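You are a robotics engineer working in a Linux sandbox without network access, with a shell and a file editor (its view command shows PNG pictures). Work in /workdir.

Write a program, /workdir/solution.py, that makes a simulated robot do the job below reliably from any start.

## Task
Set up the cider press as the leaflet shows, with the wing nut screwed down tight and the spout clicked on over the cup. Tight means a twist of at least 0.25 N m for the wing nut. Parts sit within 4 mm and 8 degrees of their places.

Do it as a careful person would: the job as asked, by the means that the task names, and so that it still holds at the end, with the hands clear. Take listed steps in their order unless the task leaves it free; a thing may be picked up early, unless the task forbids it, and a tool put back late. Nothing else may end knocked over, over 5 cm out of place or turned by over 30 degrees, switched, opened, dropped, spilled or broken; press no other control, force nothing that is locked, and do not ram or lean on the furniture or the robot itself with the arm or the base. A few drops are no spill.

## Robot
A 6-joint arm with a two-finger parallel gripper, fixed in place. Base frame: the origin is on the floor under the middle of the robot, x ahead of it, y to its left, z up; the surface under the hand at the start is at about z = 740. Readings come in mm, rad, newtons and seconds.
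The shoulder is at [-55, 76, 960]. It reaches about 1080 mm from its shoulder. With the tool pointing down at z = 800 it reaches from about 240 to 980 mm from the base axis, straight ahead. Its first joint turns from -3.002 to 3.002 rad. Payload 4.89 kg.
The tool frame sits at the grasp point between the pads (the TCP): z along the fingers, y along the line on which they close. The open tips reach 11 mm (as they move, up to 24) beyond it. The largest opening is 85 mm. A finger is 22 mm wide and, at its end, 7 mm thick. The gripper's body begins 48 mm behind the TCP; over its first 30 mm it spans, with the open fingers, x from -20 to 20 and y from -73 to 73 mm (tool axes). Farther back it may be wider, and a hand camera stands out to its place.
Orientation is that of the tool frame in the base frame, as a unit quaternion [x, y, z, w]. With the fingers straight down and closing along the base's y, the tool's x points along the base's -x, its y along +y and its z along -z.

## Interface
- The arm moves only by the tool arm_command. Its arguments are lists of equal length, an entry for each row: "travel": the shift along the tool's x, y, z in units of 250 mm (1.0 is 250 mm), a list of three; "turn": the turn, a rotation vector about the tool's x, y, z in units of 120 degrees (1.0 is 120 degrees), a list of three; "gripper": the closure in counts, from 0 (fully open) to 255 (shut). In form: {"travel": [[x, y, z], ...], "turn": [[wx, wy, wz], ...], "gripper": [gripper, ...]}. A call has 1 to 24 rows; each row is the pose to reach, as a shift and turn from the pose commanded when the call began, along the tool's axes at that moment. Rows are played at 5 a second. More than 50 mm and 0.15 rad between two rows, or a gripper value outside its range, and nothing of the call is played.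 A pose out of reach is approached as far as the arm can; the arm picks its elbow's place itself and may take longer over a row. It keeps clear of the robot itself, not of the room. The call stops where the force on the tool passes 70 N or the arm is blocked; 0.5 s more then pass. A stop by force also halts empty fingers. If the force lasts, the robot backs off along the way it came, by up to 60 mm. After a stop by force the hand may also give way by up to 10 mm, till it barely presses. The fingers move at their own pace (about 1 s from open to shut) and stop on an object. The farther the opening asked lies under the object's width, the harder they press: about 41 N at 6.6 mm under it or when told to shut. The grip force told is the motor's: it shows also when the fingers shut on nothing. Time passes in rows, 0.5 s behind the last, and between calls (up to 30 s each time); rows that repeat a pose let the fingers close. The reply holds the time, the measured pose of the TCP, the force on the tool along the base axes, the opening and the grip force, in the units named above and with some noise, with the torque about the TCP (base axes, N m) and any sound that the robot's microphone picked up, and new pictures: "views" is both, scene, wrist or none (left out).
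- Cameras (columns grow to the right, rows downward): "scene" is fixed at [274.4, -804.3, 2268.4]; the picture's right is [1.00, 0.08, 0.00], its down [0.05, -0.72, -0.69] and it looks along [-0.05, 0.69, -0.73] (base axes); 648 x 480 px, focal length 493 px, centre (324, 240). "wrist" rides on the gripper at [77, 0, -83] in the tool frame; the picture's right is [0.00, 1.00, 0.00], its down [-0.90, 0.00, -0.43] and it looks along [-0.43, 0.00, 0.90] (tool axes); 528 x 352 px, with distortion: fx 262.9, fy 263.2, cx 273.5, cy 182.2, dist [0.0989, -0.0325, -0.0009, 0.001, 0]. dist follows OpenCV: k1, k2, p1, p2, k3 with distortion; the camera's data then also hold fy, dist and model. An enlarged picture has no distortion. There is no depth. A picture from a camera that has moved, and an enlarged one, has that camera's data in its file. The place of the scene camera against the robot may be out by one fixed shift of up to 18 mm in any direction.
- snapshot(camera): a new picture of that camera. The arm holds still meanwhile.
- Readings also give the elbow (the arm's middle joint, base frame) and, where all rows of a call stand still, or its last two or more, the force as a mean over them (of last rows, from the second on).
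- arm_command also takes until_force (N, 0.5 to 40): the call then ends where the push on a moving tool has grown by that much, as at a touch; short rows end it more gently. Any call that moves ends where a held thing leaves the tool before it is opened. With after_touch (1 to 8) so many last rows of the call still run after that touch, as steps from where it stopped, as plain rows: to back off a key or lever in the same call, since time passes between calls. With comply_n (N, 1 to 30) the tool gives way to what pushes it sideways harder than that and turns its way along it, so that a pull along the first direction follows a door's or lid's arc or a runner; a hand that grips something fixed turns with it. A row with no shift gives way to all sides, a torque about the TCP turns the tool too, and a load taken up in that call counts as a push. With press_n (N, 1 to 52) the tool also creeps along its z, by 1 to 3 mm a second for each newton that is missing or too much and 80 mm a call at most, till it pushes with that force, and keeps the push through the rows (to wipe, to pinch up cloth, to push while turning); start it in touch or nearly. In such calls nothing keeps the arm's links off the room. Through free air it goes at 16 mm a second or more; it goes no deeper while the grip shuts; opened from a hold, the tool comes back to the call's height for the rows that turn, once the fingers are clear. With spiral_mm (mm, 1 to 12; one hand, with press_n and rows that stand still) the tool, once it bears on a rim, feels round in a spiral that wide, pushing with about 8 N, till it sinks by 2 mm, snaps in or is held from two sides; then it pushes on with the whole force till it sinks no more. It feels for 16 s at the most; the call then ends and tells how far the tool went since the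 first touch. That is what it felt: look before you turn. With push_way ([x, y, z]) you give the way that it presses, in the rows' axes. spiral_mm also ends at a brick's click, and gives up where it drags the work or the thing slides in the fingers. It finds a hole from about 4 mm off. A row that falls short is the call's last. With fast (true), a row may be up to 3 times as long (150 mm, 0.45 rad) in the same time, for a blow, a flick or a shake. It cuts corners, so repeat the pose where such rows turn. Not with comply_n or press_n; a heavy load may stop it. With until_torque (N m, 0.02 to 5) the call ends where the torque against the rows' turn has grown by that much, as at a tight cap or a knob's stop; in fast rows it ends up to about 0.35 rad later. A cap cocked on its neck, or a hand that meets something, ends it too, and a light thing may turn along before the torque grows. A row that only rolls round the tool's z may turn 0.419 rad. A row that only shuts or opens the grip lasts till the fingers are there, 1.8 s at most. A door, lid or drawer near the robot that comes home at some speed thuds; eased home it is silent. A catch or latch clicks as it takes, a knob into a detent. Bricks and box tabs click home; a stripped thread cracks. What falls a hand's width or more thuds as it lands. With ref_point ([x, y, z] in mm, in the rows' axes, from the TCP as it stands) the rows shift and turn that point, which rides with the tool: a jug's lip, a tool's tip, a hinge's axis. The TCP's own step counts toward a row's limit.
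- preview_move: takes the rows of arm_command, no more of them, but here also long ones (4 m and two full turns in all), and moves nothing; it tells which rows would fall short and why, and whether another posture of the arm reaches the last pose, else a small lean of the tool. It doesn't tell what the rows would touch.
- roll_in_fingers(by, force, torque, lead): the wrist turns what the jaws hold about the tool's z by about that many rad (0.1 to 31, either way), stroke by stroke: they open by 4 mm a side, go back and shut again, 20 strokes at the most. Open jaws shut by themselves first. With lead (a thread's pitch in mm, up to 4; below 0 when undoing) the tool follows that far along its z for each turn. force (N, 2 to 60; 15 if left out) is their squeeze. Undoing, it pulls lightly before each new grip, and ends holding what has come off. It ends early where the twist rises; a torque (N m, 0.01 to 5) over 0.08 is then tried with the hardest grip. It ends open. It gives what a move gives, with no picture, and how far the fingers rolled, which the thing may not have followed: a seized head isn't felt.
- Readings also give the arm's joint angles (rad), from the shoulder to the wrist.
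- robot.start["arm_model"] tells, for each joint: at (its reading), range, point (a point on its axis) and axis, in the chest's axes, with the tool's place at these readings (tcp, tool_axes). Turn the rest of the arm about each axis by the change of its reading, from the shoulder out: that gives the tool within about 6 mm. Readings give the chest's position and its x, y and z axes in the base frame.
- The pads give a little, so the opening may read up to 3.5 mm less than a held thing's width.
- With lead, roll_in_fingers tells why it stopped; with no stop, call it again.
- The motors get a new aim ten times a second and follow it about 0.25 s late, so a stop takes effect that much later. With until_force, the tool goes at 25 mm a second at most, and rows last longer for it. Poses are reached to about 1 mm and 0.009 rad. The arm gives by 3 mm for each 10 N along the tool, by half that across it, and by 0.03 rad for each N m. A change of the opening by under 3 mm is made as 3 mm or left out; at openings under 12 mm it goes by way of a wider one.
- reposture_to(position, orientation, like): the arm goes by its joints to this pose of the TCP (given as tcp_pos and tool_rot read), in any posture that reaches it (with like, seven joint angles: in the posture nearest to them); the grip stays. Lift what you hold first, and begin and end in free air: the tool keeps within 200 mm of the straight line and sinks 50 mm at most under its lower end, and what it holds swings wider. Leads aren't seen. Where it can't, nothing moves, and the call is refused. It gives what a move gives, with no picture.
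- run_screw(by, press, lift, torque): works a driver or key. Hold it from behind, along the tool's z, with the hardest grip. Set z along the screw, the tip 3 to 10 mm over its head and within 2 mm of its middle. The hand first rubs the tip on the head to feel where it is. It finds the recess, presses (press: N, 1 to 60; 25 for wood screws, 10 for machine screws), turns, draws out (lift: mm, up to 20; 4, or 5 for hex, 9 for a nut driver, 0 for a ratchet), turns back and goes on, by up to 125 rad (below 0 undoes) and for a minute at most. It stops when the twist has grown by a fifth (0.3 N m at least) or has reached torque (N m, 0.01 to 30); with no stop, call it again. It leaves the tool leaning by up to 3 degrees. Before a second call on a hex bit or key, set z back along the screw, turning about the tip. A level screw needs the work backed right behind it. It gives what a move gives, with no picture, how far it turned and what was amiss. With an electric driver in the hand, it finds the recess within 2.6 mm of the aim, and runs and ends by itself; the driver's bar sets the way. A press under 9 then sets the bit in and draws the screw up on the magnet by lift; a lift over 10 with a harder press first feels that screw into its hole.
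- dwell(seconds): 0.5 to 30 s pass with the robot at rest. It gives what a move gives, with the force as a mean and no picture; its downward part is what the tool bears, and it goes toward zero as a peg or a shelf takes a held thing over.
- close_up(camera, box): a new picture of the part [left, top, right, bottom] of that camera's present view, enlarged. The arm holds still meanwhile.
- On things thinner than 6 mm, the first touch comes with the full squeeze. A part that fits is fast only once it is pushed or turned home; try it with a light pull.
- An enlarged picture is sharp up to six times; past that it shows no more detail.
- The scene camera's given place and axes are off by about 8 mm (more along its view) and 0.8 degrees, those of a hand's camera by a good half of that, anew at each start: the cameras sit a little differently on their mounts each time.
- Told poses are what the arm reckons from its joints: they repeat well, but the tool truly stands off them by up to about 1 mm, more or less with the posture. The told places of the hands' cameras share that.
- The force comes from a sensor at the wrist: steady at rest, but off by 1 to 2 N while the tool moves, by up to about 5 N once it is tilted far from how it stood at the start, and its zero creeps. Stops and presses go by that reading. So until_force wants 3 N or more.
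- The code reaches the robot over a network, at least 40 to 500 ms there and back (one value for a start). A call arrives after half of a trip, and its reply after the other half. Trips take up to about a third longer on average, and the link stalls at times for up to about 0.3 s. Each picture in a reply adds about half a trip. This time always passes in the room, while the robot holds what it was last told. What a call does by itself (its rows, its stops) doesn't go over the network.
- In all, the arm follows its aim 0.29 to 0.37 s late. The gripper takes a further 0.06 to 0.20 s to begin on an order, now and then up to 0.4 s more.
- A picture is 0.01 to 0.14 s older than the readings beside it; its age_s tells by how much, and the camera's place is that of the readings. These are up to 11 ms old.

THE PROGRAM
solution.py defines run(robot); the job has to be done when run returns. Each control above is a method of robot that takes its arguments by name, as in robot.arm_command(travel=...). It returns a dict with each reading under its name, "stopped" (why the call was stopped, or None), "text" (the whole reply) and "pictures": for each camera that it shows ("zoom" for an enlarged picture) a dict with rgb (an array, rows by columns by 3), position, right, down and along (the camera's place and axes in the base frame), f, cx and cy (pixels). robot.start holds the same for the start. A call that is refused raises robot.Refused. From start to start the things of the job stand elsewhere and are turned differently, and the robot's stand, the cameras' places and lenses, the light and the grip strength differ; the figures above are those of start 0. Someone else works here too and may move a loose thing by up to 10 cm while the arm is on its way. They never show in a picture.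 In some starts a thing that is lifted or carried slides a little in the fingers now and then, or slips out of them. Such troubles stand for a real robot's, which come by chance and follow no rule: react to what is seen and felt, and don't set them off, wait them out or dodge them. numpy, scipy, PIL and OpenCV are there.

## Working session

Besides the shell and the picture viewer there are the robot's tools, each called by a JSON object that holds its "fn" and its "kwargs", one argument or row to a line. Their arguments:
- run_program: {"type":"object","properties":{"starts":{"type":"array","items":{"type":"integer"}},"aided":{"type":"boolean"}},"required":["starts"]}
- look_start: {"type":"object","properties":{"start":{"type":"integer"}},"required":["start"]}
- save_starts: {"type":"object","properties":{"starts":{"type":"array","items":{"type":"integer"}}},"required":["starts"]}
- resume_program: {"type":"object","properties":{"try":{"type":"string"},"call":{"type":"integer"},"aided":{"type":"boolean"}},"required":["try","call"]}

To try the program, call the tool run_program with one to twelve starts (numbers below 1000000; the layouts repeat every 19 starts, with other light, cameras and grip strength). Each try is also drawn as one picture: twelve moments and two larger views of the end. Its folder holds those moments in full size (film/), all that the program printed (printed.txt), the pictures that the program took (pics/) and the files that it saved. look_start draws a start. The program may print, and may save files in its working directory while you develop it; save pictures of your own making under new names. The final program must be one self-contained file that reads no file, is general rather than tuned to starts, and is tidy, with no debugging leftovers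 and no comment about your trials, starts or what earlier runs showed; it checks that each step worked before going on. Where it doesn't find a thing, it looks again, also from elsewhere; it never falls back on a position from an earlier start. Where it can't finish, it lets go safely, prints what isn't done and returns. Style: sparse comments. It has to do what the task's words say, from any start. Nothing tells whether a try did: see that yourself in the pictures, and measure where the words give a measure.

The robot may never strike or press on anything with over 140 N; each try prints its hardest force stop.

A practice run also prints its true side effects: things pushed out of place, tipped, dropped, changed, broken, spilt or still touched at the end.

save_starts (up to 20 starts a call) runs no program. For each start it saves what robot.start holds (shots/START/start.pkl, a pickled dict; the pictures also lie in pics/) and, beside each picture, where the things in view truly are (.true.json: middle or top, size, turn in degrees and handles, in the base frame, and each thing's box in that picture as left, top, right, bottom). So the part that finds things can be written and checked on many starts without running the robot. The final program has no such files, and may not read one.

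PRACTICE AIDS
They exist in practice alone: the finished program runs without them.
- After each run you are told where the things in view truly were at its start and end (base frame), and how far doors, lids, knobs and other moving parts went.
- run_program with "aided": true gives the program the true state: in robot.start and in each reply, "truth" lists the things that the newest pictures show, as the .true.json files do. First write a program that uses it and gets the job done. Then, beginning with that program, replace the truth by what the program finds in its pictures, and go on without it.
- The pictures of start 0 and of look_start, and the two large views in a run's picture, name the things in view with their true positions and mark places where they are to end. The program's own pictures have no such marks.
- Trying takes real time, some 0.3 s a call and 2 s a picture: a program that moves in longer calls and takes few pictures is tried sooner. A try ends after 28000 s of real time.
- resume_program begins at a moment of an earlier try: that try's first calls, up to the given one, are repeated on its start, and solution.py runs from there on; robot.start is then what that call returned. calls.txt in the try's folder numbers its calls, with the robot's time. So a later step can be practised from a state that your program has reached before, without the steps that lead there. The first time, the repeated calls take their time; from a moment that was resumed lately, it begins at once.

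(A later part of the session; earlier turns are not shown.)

{"fn": "run_program", "kwargs": {
  "starts": [39,43,44,45,46,47,48,49,50,51,52,53]
}}

```text
start 39: the program ran to its end; ended at 1362 s after 674 calls; force stops 0; side effects: none; picture: runs/030_start39/film.png
truly, at the start (base frame, mm): cider press stand middle [649.0, 282.0, 852.0], turned -45.0 degrees; drain plate middle [423.0, 379.0, 756.0], turned -52.0 degrees; apple pulp basket middle [435.0, 547.0, 783.0], turned -52.0 degrees; half board middle [853.0, 193.0, 760.0], turned -45.0 degrees; half board middle [949.0, 97.0, 760.0], turned -45.0 degrees; press block middle [725.0, 127.0, 757.0], turned 45.0 degrees; press block middle [729.0, 84.0, 757.0], turned -132.0 degrees; press block middle [813.0, 81.0, 757.0], turned -152.0 degrees; press block middle [827.0, 26.0, 757.0], turned 45.0 degrees; pressure plate middle [907.0, 9.0, 756.0], turned -45.0 degrees; cider cup middle [544.0, 473.0, 766.0], turned 115.0 degrees; wing nut middle [708.0, -16.0, 754.0], turned -33.0 degrees; juice spout middle [352.0, 471.0, 758.0], turned -135.0 degrees
truly, at the end (base frame, mm): cider press stand middle [649.0, 282.0, 852.0], turned -45.0 degrees; drain plate middle [674.0, 306.0, 818.0], turned -52.0 degrees; apple pulp basket middle [674.0, 306.0, 849.0], turned -45.0 degrees; half board middle [696.0, 327.0, 885.0], turned -45.0 degrees; half board middle [653.0, 284.0, 885.0], turned 135.0 degrees; press block middle [656.0, 289.0, 916.0], turned 134.0 degrees; press block middle [691.0, 323.0, 916.0], turned 134.0 degrees; press block middle [691.0, 289.0, 902.0], turned -136.0 degrees; press block middle [657.0, 323.0, 902.0], turned 44.0 degrees; pressure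 plate middle [674.0, 306.0, 937.0], turned -120.0 degrees; cider cup middle [587.0, 219.0, 774.0], turned 45.0 degrees; wing nut middle [673.0, 306.0, 961.0], turned -40.0 degrees; juice spout middle [604.0, 236.0, 816.0], turned -45.0 degrees; painted tray middle [836.0, 80.0, 747.0], turned -45.0 degrees; painted tray middle [425.0, 470.0, 747.0], turned -52.0 degrees; cider press leaflet middle [891.0, 499.0, 873.0], turned -44.0 degrees
truly, parts that move: radio tuning knob turns from 0 (shut) to 270 (open) degrees: 0 at the start, 0 to 0 on the way, 0 at the end
[146 p37] EXAMINED block [258. -61.  17.] 1 0.61
[161 p39] SLIP block [ 77. -16. 260.]
[177 p45] EXAMINED block [105. -10.  11.] 3 0.61
[178 p45] PLAN ASIDE block 1.27 974 (np.float64(82.3), 1)
[181 p46] PLAN ASIDE block 1.18 1027 (np.float64(82.3), 1)
[204 p50] EXAMINED block [-241. -123.   18.] 1 0.63
[274 p66] EXAMINED block [ 196. -118.   18.] 2 0.6
[518 p105] EXAMINED cup [-210.   27.   27.] 0 0.43
[530 p111] EXAMINED cup [-210.   27.   27.] 1 0.41
[543 p117] EXAMINED cup [-210.   27.   27.] 0 0.43
[556 p123] EXAMINED cup [-210.   27.   27.] 0 0.42
[569 p129] EXAMINED cup [-210.   27.   27.] 0 0.44
[589 p138] EXAMINED cup [-210.   27.   27.] 0 0.45
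[601 p144] EXAMINED cup [-210.   27.   27.] 0 0.43
[602 p144] VENTURE 7
The cider press is set up.

start 43: the program ran to its end; ended at 1071 s after 527 calls; force stops 0; side effects: none; picture: runs/030_start43/film.png
truly, at the start (base frame, mm): cider press stand middle [684.0, 175.0, 852.0], turned -45.0 degrees; drain plate middle [471.0, 254.0, 756.0], turned -45.0 degrees; apple pulp basket middle [463.0, 422.0, 783.0], turned -45.0 degrees; half board middle [888.0, 87.0, 760.0], turned -45.0 degrees; half board middle [985.0, -9.0, 760.0], turned -45.0 degrees; press block middle [761.0, 21.0, 757.0], turned 45.0 degrees; press block middle [795.0, -13.0, 757.0], turned 45.0 degrees; press block middle [904.0, -239.0, 751.0], turned -136.0 degrees; press block middle [893.0, -13.0, 757.0], turned 131.0 degrees; pressure plate middle [943.0, -97.0, 756.0], turned -45.0 degrees; cider cup middle [585.0, 364.0, 766.0], turned 117.0 degrees; wing nut middle [989.0, -153.0, 754.0], turned 48.0 degrees; juice spout middle [359.0, 327.0, 758.0], turned -92.0 degrees
truly, at the end (base frame, mm): cider press stand middle [684.0, 176.0, 852.0], turned -45.0 degrees; drain plate middle [709.0, 200.0, 818.0], turned -16.0 degrees; apple pulp basket middle [709.0, 200.0, 849.0], turned -45.0 degrees; half board middle [687.0, 178.0, 885.0], turned 135.0 degrees; half board middle [730.0, 221.0, 885.0], turned -45.0 degrees; press block middle [693.0, 217.0, 902.0], turned -136.0 degrees; press block middle [727.0, 217.0, 916.0], turned 134.0 degrees; press block middle [692.0, 183.0, 916.0], turned -45.0 degrees; press block middle [726.0, 183.0, 902.0], turned -135.0 degrees; pressure plate middle [709.0, 200.0, 937.0], turned 44.0 degrees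; cider cup middle [621.0, 113.0, 774.0], turned 128.0 degrees; wing nut middle [708.0, 200.0, 961.0], turned 122.0 degrees; juice spout middle [639.0, 130.0, 816.0], turned -45.0 degrees; painted tray middle [463.0, 345.0, 747.0], turned -45.0 degrees; painted tray middle [872.0, -26.0, 747.0], turned -45.0 degrees
[35 p16] EXAMINED drain plate [-202.  -64.   16.] 0 0.7
[189 p45] SLIP block [163. -89.  52.]
[206 p51] EXAMINED block [163. -89.  16.] 0 0.79
The cider press is set up.

start 44: the program ran to its end; ended at 1076 s after 514 calls; force stops 0; side effects: none; picture: runs/030_start44/film.png
truly, at the start (base frame, mm): cider press stand middle [614.0, 175.0, 852.0], turned -45.0 degrees; drain plate middle [421.0, 272.0, 756.0], turned -45.0 degrees; apple pulp basket middle [412.0, 441.0, 783.0], turned -45.0 degrees; half board middle [818.0, 87.0, 760.0], turned -45.0 degrees; half board middle [914.0, -9.0, 760.0], turned -45.0 degrees; press block middle [690.0, 21.0, 757.0], turned 45.0 degrees; press block middle [724.0, -13.0, 757.0], turned 45.0 degrees; press block middle [744.0, -90.0, 757.0], turned -133.0 degrees; press block middle [997.0, -72.0, 751.0], turned -126.0 degrees; pressure plate middle [872.0, -97.0, 756.0], turned -45.0 degrees; cider cup middle [529.0, 352.0, 766.0], turned -45.0 degrees; wing nut middle [757.0, -198.0, 754.0], turned -28.0 degrees; juice spout middle [257.0, 368.0, 758.0], turned -152.0 degrees
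truly, at the end (base frame, mm): cider press stand middle [614.0, 176.0, 852.0], turned -45.0 degrees; drain plate middle [639.0, 199.0, 818.0], turned -90.0 degrees; apple pulp basket middle [639.0, 200.0, 849.0], turned -45.0 degrees; half board middle [660.0, 222.0, 885.0], turned -45.0 degrees; half board middle [618.0, 178.0, 885.0], turned 135.0 degrees; press block middle [622.0, 216.0, 902.0], turned -135.0 degrees; press block middle [656.0, 217.0, 916.0], turned 135.0 degrees; press block middle [656.0, 183.0, 902.0], turned 45.0 degrees; press block middle [622.0, 183.0, 916.0], turned -45.0 degrees; pressure plate middle [639.0, 200.0, 937.0], turned 45.0 degrees; cider cup middle [552.0, 113.0, 774.0], turned -59.0 degrees; wing nut middle [638.0, 200.0, 961.0], turned -33.0 degrees; juice spout middle [568.0, 130.0, 816.0], turned -45.0 degrees; painted tray middle [412.0, 363.0, 747.0], turned -45.0 degrees; painted tray middle [801.0, -26.0, 747.0], turned -45.0 degrees
[176 p43] EXAMINED block [ 120. -109.    8.] 93 0.29
[188 p49] EXAMINED block [187.  -4.  16.] 0 0.84
The cider press is set up.

start 45: the program ran to its end; ended at 984 s after 494 calls; force stops 0; side effects: none; picture: runs/030_start45/film.png
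truly, at the start (base frame, mm): cider press stand middle [578.0, 281.0, 852.0], turned -45.0 degrees; drain plate middle [385.0, 378.0, 756.0], turned -45.0 degrees; apple pulp basket middle [377.0, 547.0, 783.0], turned -45.0 degrees; half board middle [782.0, 193.0, 760.0], turned -45.0 degrees; half board middle [845.0, 104.0, 760.0], turned 23.0 degrees; press block middle [655.0, 127.0, 757.0], turned 45.0 degrees; press block middle [689.0, 93.0, 757.0], turned 45.0 degrees; press block middle [723.0, 59.0, 757.0], turned 45.0 degrees; press block middle [647.0, -19.0, 751.0], turned -45.0 degrees; pressure plate middle [785.0, -33.0, 756.0], turned 135.0 degrees; cider cup middle [494.0, 458.0, 766.0], turned -45.0 degrees; wing nut middle [781.0, -139.0, 757.0], turned -63.0 degrees; juice spout middle [265.0, 435.0, 758.0], turned -11.0 degrees; painted tray middle [377.0, 469.0, 747.0], turned -45.0 degrees; painted tray middle [766.0, 80.0, 747.0], turned -45.0 degrees
truly, at the end (base frame, mm): cider press stand middle [579.0, 281.0, 852.0], turned -45.0 degrees; drain plate middle [603.0, 305.0, 818.0], turned -75.0 degrees; apple pulp basket middle [603.0, 306.0, 849.0], turned -45.0 degrees; half board middle [625.0, 327.0, 885.0], turned -45.0 degrees; half board middle [582.0, 284.0, 885.0], turned 135.0 degrees; press block middle [620.0, 322.0, 916.0], turned -45.0 degrees; press block middle [587.0, 322.0, 902.0], turned 45.0 degrees; press block middle [620.0, 289.0, 902.0], turned -135.0 degrees; press block middle [586.0, 289.0, 916.0], turned 134.0 degrees; pressure plate middle [604.0, 306.0, 937.0], turned 60.0 degrees; cider cup middle [516.0, 218.0, 774.0], turned -90.0 degrees; wing nut middle [603.0, 306.0, 961.0], turned -3.0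 degrees; juice spout middle [533.0, 236.0, 816.0], turned -45.0 degrees; painted tray middle [766.0, 80.0, 747.0], turned -45.0 degrees; painted tray middle [377.0, 469.0, 747.0], turned -45.0 degrees
[222 p48] PLAN ASIDE block 0.93 1051 (np.float64(82.3), 0)
The cider press is set up.

start 46: the program ran to its end; ended at 1162 s after 541 calls; force stops 0; side effects: none; picture: runs/030_start46/film.png
truly, at the start (base frame, mm): cider press stand middle [578.0, 211.0, 852.0], turned -45.0 degrees; drain plate middle [385.0, 308.0, 756.0], turned -45.0 degrees; apple pulp basket middle [377.0, 476.0, 783.0], turned -45.0 degrees; half board middle [782.0, 122.0, 760.0], turned -45.0 degrees; half board middle [879.0, 26.0, 760.0], turned -45.0 degrees; press block middle [655.0, 57.0, 757.0], turned 45.0 degrees; press block middle [689.0, 23.0, 757.0], turned 45.0 degrees; press block middle [758.0, 8.0, 757.0], turned 37.0 degrees; press block middle [757.0, -45.0, 757.0], turned 45.0 degrees; pressure plate middle [837.0, -62.0, 756.0], turned -45.0 degrees; cider cup middle [494.0, 387.0, 766.0], turned -45.0 degrees; wing nut middle [743.0, -181.0, 754.0], turned -66.0 degrees; juice spout middle [290.0, 419.0, 758.0], turned -115.0 degrees; painted tray middle [377.0, 398.0, 747.0], turned -45.0 degrees; cider press leaflet middle [870.0, 387.0, 873.0], turned -47.0 degrees
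truly, at the end (base frame, mm): cider press stand middle [578.0, 211.0, 852.0], turned -45.0 degrees; drain plate middle [602.0, 235.0, 818.0], turned -135.0 degrees; apple pulp basket middle [602.0, 235.0, 849.0], turned -45.0 degrees; half board middle [623.0, 256.0, 885.0], turned -45.0 degrees; half board middle [580.0, 213.0, 885.0], turned 135.0 degrees; press block middle [585.0, 218.0, 916.0], turned 135.0 degrees; press block middle [619.0, 218.0, 902.0], turned 45.0 degrees; press block middle [619.0, 252.0, 916.0], turned 135.0 degrees; press block middle [585.0, 252.0, 902.0], turned -135.0 degrees; pressure plate middle [602.0, 234.0, 937.0], turned 46.0 degrees; cider cup middle [516.0, 148.0, 774.0], turned -75.0 degrees; wing nut middle [602.0, 235.0, 961.0], turned -14.0 degrees; juice spout middle [533.0, 165.0, 816.0], turned -45.0 degrees; painted tray middle [377.0, 398.0, 747.0], turned -45.0 degrees; painted tray middle [766.0, 9.0, 747.0], turned -45.0 degrees
[123 p30] SLIP half board [342.  46. 111.]
[139 p36] EXAMINED half board [333.  38.  19.] 1 0.81
The cider press is set up.

start 47: the program ran to its end; ended at 1074 s after 480 calls; force stops 0; side effects: none; picture: runs/030_start47/film.png
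truly, at the start (base frame, mm): cider press stand middle [578.0, 352.0, 852.0], turned -45.0 degrees; drain plate middle [385.0, 449.0, 756.0], turned -45.0 degrees; apple pulp basket middle [377.0, 617.0, 783.0], turned -45.0 degrees; half board middle [782.0, 264.0, 760.0], turned -45.0 degrees; half board middle [879.0, 167.0, 760.0], turned -45.0 degrees; press block middle [655.0, 198.0, 757.0], turned 45.0 degrees; press block middle [689.0, 164.0, 757.0], turned 45.0 degrees; press block middle [723.0, 130.0, 757.0], turned 45.0 degrees; press block middle [757.0, 96.0, 757.0], turned 45.0 degrees; pressure plate middle [836.0, 80.0, 756.0], turned -45.0 degrees; cider cup middle [493.0, 529.0, 766.0], turned -45.0 degrees; wing nut middle [803.0, -48.0, 757.0], turned 125.0 degrees; juice spout middle [311.0, 511.0, 758.0], turned -76.0 degrees; painted tray middle [766.0, 151.0, 747.0], turned -45.0 degrees
truly, at the end (base frame, mm): cider press stand middle [578.0, 352.0, 852.0], turned -45.0 degrees; drain plate middle [603.0, 377.0, 818.0], turned -75.0 degrees; apple pulp basket middle [603.0, 376.0, 849.0], turned -45.0 degrees; half board middle [625.0, 398.0, 885.0], turned -45.0 degrees; half board middle [582.0, 355.0, 885.0], turned 135.0 degrees; press block middle [587.0, 394.0, 902.0], turned 45.0 degrees; press block middle [586.0, 359.0, 916.0], turned -45.0 degrees; press block middle [620.0, 394.0, 916.0], turned 134.0 degrees; press block middle [620.0, 360.0, 902.0], turned 44.0 degrees; pressure plate middle [603.0, 376.0, 937.0], turned 45.0 degrees; cider cup middle [515.0, 289.0, 774.0], turned -59.0 degrees; wing nut middle [602.0, 376.0, 961.0], turned 156.0 degrees; juice spout middle [533.0, 307.0, 816.0], turned -45.0 degrees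; painted tray middle [766.0, 151.0, 747.0], turned -45.0 degrees; painted tray middle [377.0, 540.0, 747.0], turned -45.0 degrees
The cider press is set up.

start 48: the program ran to its end; ended at 1396 s after 644 calls; force stops 0; side effects: none; picture: runs/030_start48/film.png
truly, at the start (base frame, mm): cider press stand middle [614.0, 388.0, 852.0], turned -45.0 degrees; drain plate middle [421.0, 484.0, 756.0], turned -45.0 degrees; apple pulp basket middle [412.0, 653.0, 783.0], turned -45.0 degrees; half board middle [818.0, 299.0, 760.0], turned -45.0 degrees; half board middle [914.0, 203.0, 760.0], turned -45.0 degrees; press block middle [690.0, 233.0, 757.0], turned 45.0 degrees; press block middle [699.0, 178.0, 757.0], turned 48.0 degrees; press block middle [720.0, 41.0, 751.0], turned -35.0 degrees; press block middle [792.0, 132.0, 757.0], turned 45.0 degrees; pressure plate middle [872.0, 115.0, 756.0], turned -45.0 degrees; cider cup middle [529.0, 564.0, 766.0], turned -45.0 degrees; wing nut middle [809.0, -26.0, 754.0], turned -55.0 degrees; juice spout middle [324.0, 553.0, 758.0], turned -50.0 degrees; painted tray middle [412.0, 575.0, 747.0], turned -45.0 degrees
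truly, at the end (base frame, mm): cider press stand middle [614.0, 388.0, 852.0], turned -45.0 degrees; drain plate middle [638.0, 412.0, 818.0], turned -46.0 degrees; apple pulp basket middle [639.0, 412.0, 849.0], turned -45.0 degrees; half board middle [659.0, 433.0, 885.0], turned -45.0 degrees; half board middle [616.0, 390.0, 885.0], turned 135.0 degrees; press block middle [655.0, 429.0, 916.0], turned 134.0 degrees; press block middle [621.0, 396.0, 916.0], turned 134.0 degrees; press block middle [655.0, 394.0, 902.0], turned 44.0 degrees; press block middle [621.0, 429.0, 902.0], turned 44.0 degrees; pressure plate middle [639.0, 412.0, 937.0], turned -136.0 degrees; cider cup middle [551.0, 324.0, 774.0], turned 19.0 degrees; wing nut middle [638.0, 412.0, 961.0], turned -20.0 degrees; juice spout middle [568.0, 342.0, 816.0], turned -45.0 degrees; painted tray middle [413.0, 575.0, 747.0], turned -45.0 degrees; painted tray middle [801.0, 186.0, 747.0], turned -45.0 degrees; cider press leaflet middle [875.0, 593.0, 873.0], turned -44.0 degrees
[64 p18] SLIP basket [-330.   10.  258.]
[80 p24] EXAMINED basket [-211.   -9.   55.] 156 0.33
[93 p30] EXAMINED basket [-213.  -10.   59.] 155 0.33
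[106 p36] EXAMINED basket [-221.  -13.   54.] 12 0.34
[130 p47] EXAMINED basket [-219.  -10.   61.] 19 0.62
[204 p63] SLIP half board [343.  48.  60.]
[220 p69] EXAMINED half board [335.  41.  21.] 1 0.76
[287 p81] SLIP block [307. -88.  57.]
[303 p87] EXAMINED block [307. -89.  18.] 1 0.74
[571 p129] EXAMINED cup [-153.   58.   30.] 13 0.79
The cider press is set up.

start 49: the program ran to its end; ended at 1084 s after 505 calls; force stops 0; side effects: none; picture: runs/030_start49/film.png
truly, at the start (base frame, mm): cider press stand middle [649.0, 282.0, 852.0], turned -45.0 degrees; drain plate middle [456.0, 378.0, 756.0], turned -45.0 degrees; apple pulp basket middle [447.0, 547.0, 783.0], turned -45.0 degrees; half board middle [853.0, 193.0, 760.0], turned -45.0 degrees; half board middle [949.0, 97.0, 760.0], turned -45.0 degrees; press block middle [725.0, 127.0, 757.0], turned 45.0 degrees; press block middle [636.0, 71.0, 751.0], turned 119.0 degrees; press block middle [806.0, 71.0, 757.0], turned -146.0 degrees; press block middle [827.0, 26.0, 757.0], turned 45.0 degrees; pressure plate middle [907.0, 9.0, 756.0], turned -45.0 degrees; cider cup middle [564.0, 458.0, 766.0], turned -45.0 degrees; wing nut middle [837.0, -66.0, 760.0], turned -155.0 degrees; juice spout middle [314.0, 496.0, 758.0], turned -46.0 degrees; painted tray middle [448.0, 469.0, 747.0], turned -45.0 degrees
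truly, at the end (base frame, mm): cider press stand middle [649.0, 282.0, 852.0], turned -45.0 degrees; drain plate middle [673.0, 306.0, 818.0], turned -45.0 degrees; apple pulp basket middle [673.0, 306.0, 849.0], turned -45.0 degrees; half board middle [695.0, 328.0, 885.0], turned -45.0 degrees; half board middle [652.0, 285.0, 885.0], turned 135.0 degrees; press block middle [690.0, 323.0, 916.0], turned 135.0 degrees; press block middle [656.0, 289.0, 916.0], turned -44.0 degrees; press block middle [690.0, 289.0, 902.0], turned -135.0 degrees; press block middle [656.0, 323.0, 902.0], turned 45.0 degrees; pressure plate middle [674.0, 306.0, 937.0], turned 46.0 degrees; cider cup middle [586.0, 219.0, 774.0], turned -75.0 degrees; wing nut middle [673.0, 306.0, 961.0], turned 168.0 degrees; juice spout middle [603.0, 236.0, 816.0], turned -45.0 degrees; painted tray middle [448.0, 469.0, 747.0], turned -45.0 degrees; painted tray middle [836.0, 80.0, 747.0], turned -45.0 degrees
[199 p48] EXAMINED block [124. -68.  22.] 88 0.24
[211 p54] EXAMINED block [255. -83.  16.] 1 0.84
The cider press is set up.

start 50: the program ran to its end; ended at 984 s after 486 calls; force stops 0; side effects: none; picture: runs/030_start50/film.png
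truly, at the start (base frame, mm): cider press stand middle [614.0, 388.0, 852.0], turned -45.0 degrees; drain plate middle [420.0, 553.0, 756.0], turned -50.0 degrees; apple pulp basket middle [427.0, 722.0, 783.0], turned -50.0 degrees; half board middle [818.0, 292.0, 760.0], turned -45.0 degrees; half board middle [914.0, 196.0, 760.0], turned -45.0 degrees; press block middle [690.0, 226.0, 757.0], turned 45.0 degrees; press block middle [724.0, 192.0, 757.0], turned 45.0 degrees; press block middle [832.0, 192.0, 757.0], turned 135.0 degrees; press block middle [777.0, -30.0, 751.0], turned 164.0 degrees; pressure plate middle [872.0, 108.0, 756.0], turned -45.0 degrees; cider cup middle [526.0, 650.0, 766.0], turned 142.0 degrees; wing nut middle [807.0, 49.0, 760.0], turned -45.0 degrees; juice spout middle [314.0, 685.0, 758.0], turned 67.0 degrees
truly, at the end (base frame, mm): cider press stand middle [614.0, 388.0, 852.0], turned -45.0 degrees; drain plate middle [638.0, 412.0, 818.0], turned -50.0 degrees; apple pulp basket middle [638.0, 412.0, 849.0], turned -45.0 degrees; half board middle [660.0, 433.0, 885.0], turned -45.0 degrees; half board middle [616.0, 390.0, 885.0], turned 135.0 degrees; press block middle [655.0, 429.0, 916.0], turned -44.0 degrees; press block middle [621.0, 429.0, 902.0], turned 46.0 degrees; press block middle [655.0, 395.0, 902.0], turned -135.0 degrees; press block middle [622.0, 395.0, 916.0], turned 136.0 degrees; pressure plate middle [638.0, 412.0, 937.0], turned 45.0 degrees; cider cup middle [551.0, 325.0, 774.0], turned 97.0 degrees; wing nut middle [638.0, 412.0, 961.0], turned 1.0 degrees; juice spout middle [568.0, 342.0, 816.0], turned -45.0 degrees; painted tray middle [801.0, 179.0, 747.0], turned -45.0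 degrees
The cider press is set up.

start 51: the program ran to its end; ended at 976 s after 487 calls; force stops 0; side effects: none; picture: runs/030_start51/film.png
truly, at the start (base frame, mm): cider press stand middle [649.0, 423.0, 852.0], turned -45.0 degrees; drain plate middle [456.0, 520.0, 756.0], turned -45.0 degrees; apple pulp basket middle [448.0, 688.0, 783.0], turned -45.0 degrees; half board middle [853.0, 334.0, 760.0], turned -45.0 degrees; half board middle [949.0, 238.0, 760.0], turned -45.0 degrees; press block middle [725.0, 269.0, 757.0], turned 45.0 degrees; press block middle [738.0, 218.0, 757.0], turned 30.0 degrees; press block middle [793.0, 201.0, 757.0], turned 45.0 degrees; press block middle [827.0, 167.0, 757.0], turned 45.0 degrees; pressure plate middle [907.0, 151.0, 756.0], turned -45.0 degrees; cider cup middle [564.0, 600.0, 766.0], turned -45.0 degrees; wing nut middle [731.0, 99.0, 754.0], turned -73.0 degrees; juice spout middle [371.0, 628.0, 758.0], turned 135.0 degrees; painted tray middle [837.0, 221.0, 747.0], turned -45.0 degrees
truly, at the end (base frame, mm): cider press stand middle [649.0, 423.0, 852.0], turned -45.0 degrees; drain plate middle [674.0, 447.0, 818.0], turned -44.0 degrees; apple pulp basket middle [674.0, 447.0, 849.0], turned -45.0 degrees; half board middle [695.0, 469.0, 885.0], turned -45.0 degrees; half board middle [652.0, 425.0, 885.0], turned 135.0 degrees; press block middle [691.0, 464.0, 916.0], turned -44.0 degrees; press block middle [657.0, 430.0, 916.0], turned -45.0 degrees; press block middle [691.0, 430.0, 902.0], turned 45.0 degrees; press block middle [657.0, 464.0, 902.0], turned 45.0 degrees; pressure plate middle [674.0, 447.0, 937.0], turned 45.0 degrees; cider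 cup middle [586.0, 360.0, 774.0], turned -90.0 degrees; wing nut middle [673.0, 447.0, 961.0], turned -1.0 degrees; juice spout middle [603.0, 377.0, 816.0], turned -45.0 degrees; painted tray middle [837.0, 221.0, 747.0], turned -45.0 degrees; painted tray middle [448.0, 610.0, 747.0], turned -45.0 degrees; cider press leaflet middle [867.0, 650.0, 873.0], turned -46.0 degrees
The cider press is set up.

start 52: the program ran to its end; ended at 1026 s after 484 calls; force stops 0; side effects: none; picture: runs/030_start52/film.png
truly, at the start (base frame, mm): cider press stand middle [649.0, 282.0, 852.0], turned -45.0 degrees; drain plate middle [429.0, 369.0, 756.0], turned -49.0 degrees; apple pulp basket middle [431.0, 537.0, 783.0], turned -49.0 degrees; half board middle [849.0, 187.0, 760.0], turned -44.0 degrees; half board middle [995.0, -3.0, 754.0], turned -135.0 degrees; press block middle [722.0, 120.0, 757.0], turned 46.0 degrees; press block middle [756.0, 87.0, 757.0], turned 46.0 degrees; press block middle [790.0, 53.0, 757.0], turned 46.0 degrees; press block middle [825.0, 20.0, 757.0], turned 46.0 degrees; pressure plate middle [905.0, 4.0, 756.0], turned -44.0 degrees; cider cup middle [534.0, 470.0, 766.0], turned 136.0 degrees; wing nut middle [978.0, 80.0, 760.0], turned -112.0 degrees; juice spout middle [374.0, 458.0, 758.0], turned -91.0 degrees; painted tray middle [833.0, 74.0, 747.0], turned -44.0 degrees
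truly, at the end (base frame, mm): cider press stand middle [649.0, 282.0, 852.0], turned -45.0 degrees; drain plate middle [674.0, 305.0, 818.0], turned -49.0 degrees; apple pulp basket middle [674.0, 306.0, 849.0], turned -45.0 degrees; half board middle [696.0, 327.0, 885.0], turned -45.0 degrees; half board middle [652.0, 284.0, 885.0], turned 135.0 degrees; press block middle [691.0, 323.0, 916.0], turned 134.0 degrees; press block middle [657.0, 323.0, 902.0], turned 44.0 degrees; press block middle [690.0, 289.0, 902.0], turned 44.0 degrees; press block middle [656.0, 290.0, 916.0], turned 134.0 degrees; pressure plate middle [674.0, 306.0, 937.0], turned -120.0 degrees; cider cup middle [587.0, 218.0, 774.0], turned 122.0 degrees; wing nut middle [673.0, 306.0, 961.0], turned -34.0 degrees; juice spout middle [604.0, 236.0, 816.0], turned -44.0 degrees; painted tray middle [833.0, 74.0, 747.0], turned -44.0 degrees; painted tray middle [426.0, 460.0, 747.0], turned -49.0 degrees; cider press leaflet middle [866.0, 516.0, 873.0], turned -47.0 degrees
The cider press is set up.

start 53: the program ran to its end; ended at 1146 s after 544 calls; force stops 0; side effects: none; picture: runs/030_start53/film.png
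truly, at the start (base frame, mm): cider press stand middle [614.0, 388.0, 852.0], turned -45.0 degrees; drain plate middle [421.0, 484.0, 756.0], turned -45.0 degrees; apple pulp basket middle [412.0, 653.0, 783.0], turned -45.0 degrees; half board middle [818.0, 299.0, 760.0], turned -45.0 degrees; half board middle [914.0, 203.0, 760.0], turned -45.0 degrees; press block middle [690.0, 233.0, 757.0], turned 45.0 degrees; press block middle [724.0, 200.0, 757.0], turned 45.0 degrees; press block middle [730.0, 144.0, 757.0], turned -132.0 degrees; press block middle [792.0, 132.0, 757.0], turned 45.0 degrees; pressure plate middle [889.0, 127.0, 756.0], turned -53.0 degrees; cider cup middle [529.0, 564.0, 766.0], turned -45.0 degrees; wing nut middle [817.0, -35.0, 754.0], turned -178.0 degrees; juice spout middle [262.0, 590.0, 758.0], turned -12.0 degrees; painted tray middle [801.0, 186.0, 747.0], turned -45.0 degrees
truly, at the end (base frame, mm): cider press stand middle [545.0, 353.0, 852.0], turned -43.0 degrees; drain plate middle [569.0, 378.0, 818.0], turned -43.0 degrees; apple pulp basket middle [569.0, 379.0, 849.0], turned -43.0 degrees; half board middle [589.0, 400.0, 885.0], turned -43.0 degrees; half board middle [548.0, 356.0, 885.0], turned 137.0 degrees; press block middle [584.0, 396.0, 916.0], turned 136.0 degrees; press block middle [586.0, 362.0, 902.0], turned 47.0 degrees; press block middle [551.0, 394.0, 902.0], turned -133.0 degrees; press block middle [552.0, 361.0, 916.0], turned -43.0 degrees; pressure plate middle [569.0, 378.0, 937.0], turned -141.0 degrees; cider cup middle [485.0, 287.0, 774.0], turned 72.0 degrees; wing nut middle [568.0, 378.0, 961.0], turned 161.0 degrees; juice spout middle [502.0, 305.0, 816.0], turned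 -43.0 degrees; painted tray middle [412.0, 575.0, 747.0], turned -45.0 degrees; painted tray middle [801.0, 186.0, 747.0], turned -45.0 degrees
[459 p90] ASKEW cup
[473 p93] EXAMINED cup [244.  70.  25.] 0 0.67
The cider press is set up.
```

```bash
cd /workdir/runs/030_start48; grep -E "sightings basket" notes.txt | cut -c1-230;  python3 -c "
import cv2,numpy as np
a=np.vstack([cv2.imread(f'exam_{n:03d}.jpg') for n in (24,47)]); cv2.imwrite('/tmp/s.png',cv2.resize(a,None,fx=0.75,fy=0.75,interpolation=cv2.INTER_AREA))"
```

```text
[74 p21] sightings basket 150 (-219, -9, 61, 161, 0.63) (-218, -9, 61, 19, 0.57) (-224, -16, 45, 3, 0.28) (-226, -26, 56, 22, 0.2) (-350, -47, 74, 86, 0.13)
[80 p24] sightings basket 103.96 (-210, -9, 54, 156, 0.33) (-231, -22, 56, 165, 0.24) (-230, -24, 61, 161, 0.21) (-225, -30, 48, 3, 0.19) (-206, -38, 74, 86, 0.19)
[87 p27] sightings basket 150 (-219, -9, 61, 161, 0.65) (-219, -9, 61, 19, 0.59) (-224, -14, 46, 6, 0.29) (-240, -18, 37, 3, 0.21) (-353, -41, 73, 90, 0.15)
[93 p30] sightings basket 103.96 (-212, -9, 58, 155, 0.33) (-222, -18, 48, 176, 0.26) (-210, -18, 54, 160, 0.22) (-232, -21, 56, 157, 0.21) (-222, -29, 46, 12, 0.19) (-143, -26, 66, 83, 0.17)
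[100 p33] sightings basket 150 (-219, -10, 61, 20, 0.58) (-246, 6, 66, 139, 0.15) (-244, 15, 74, 89, 0.17) (-457, 95, 67, 98, 0.1) (-458, 133, 57, 93, 0.09)
[106 p36] sightings basket 103.96 (-220, -12, 53, 12, 0.34) (-231, -21, 56, 165, 0.23) (-230, -21, 54, 13, 0.21) (-143, -4, 67, 97, 0.19) (-203, -39, 75, 86, 0.19)
[113 p39] sightings basket 150 (-248, -80, 35, 179, 0.14) (-263, -182, 66, 92, 0.16) (-354, -111, 75, 91, 0.15) (-353, -111, 75, 86, 0.15) (-267, -182, 61, 94, 0.14)
[130 p47] sightings basket 103.96 (-219, -9, 61, 19, 0.62) (-218, -9, 62, 21, 0.5) (-222, -13, 50, 8, 0.31) (-205, -12, 67, 146, 0.23) (-171, -34, 57, 91, 0.18) (-236, -25, 41, 6, 0.17)
```

View /tmp/s.png

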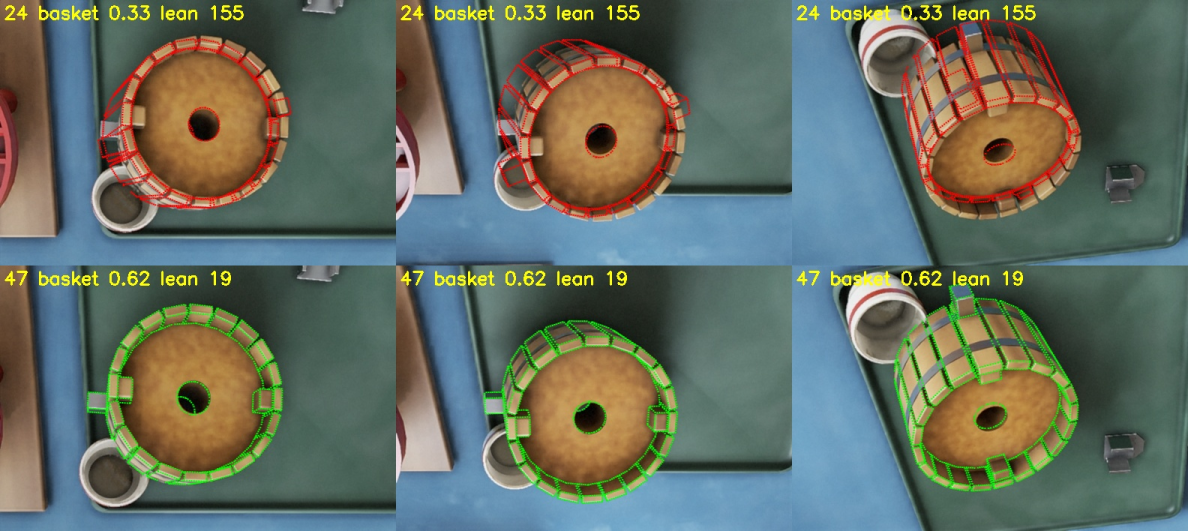

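```bash
cd /workdir; ls; ls src dev; wc -l src/*.py; cat dev/driver.py; cat dev/build.py
```

```text
dev
pics
runs
shots
solution.py
src
start0
dev:
__pycache__
build.py
cam.py
common.py
driver.py
drops.py
fallback1.py
heldstats.py
hooks.py
lib0.py
measure.py
offline.py
sheet.py
src_v1
stats.py

src:
a_geom.py
b_parts.py
c_view.py
d_fit.py
e_arm.py
e_hand.py
f_job.py
  207 src/a_geom.py
   60 src/b_parts.py
  127 src/c_view.py
  176 src/d_fit.py
  197 src/e_arm.py
  142 src/e_hand.py
  834 src/f_job.py
 1743 total
exec(open('/workdir/dev/hooks.py').read())
_run=run
def run(robot):
    try: _run(Spy(robot))
    finally: flush()
import glob,re,sys,ast
s=''.join(open(f).read() for f in sorted(glob.glob('/workdir/src/*.py')))
lines=s.split('\n'); drop=set()
for n in ast.walk(ast.parse(s)):
    if isinstance(n,ast.Expr) and isinstance(n.value,ast.Call) and getattr(n.value.func,'id','') in('note','save','keep'):
        drop|=set(range(n.lineno-1,n.end_lineno))
s='\n'.join(l for i,l in enumerate(lines) if i not in drop)
s=re.sub(r'\n{4,}','\n\n\n',s)
ast.parse(s)
open(sys.argv[1] if len(sys.argv)>1 else '/workdir/solution.py','w').write(s)
```

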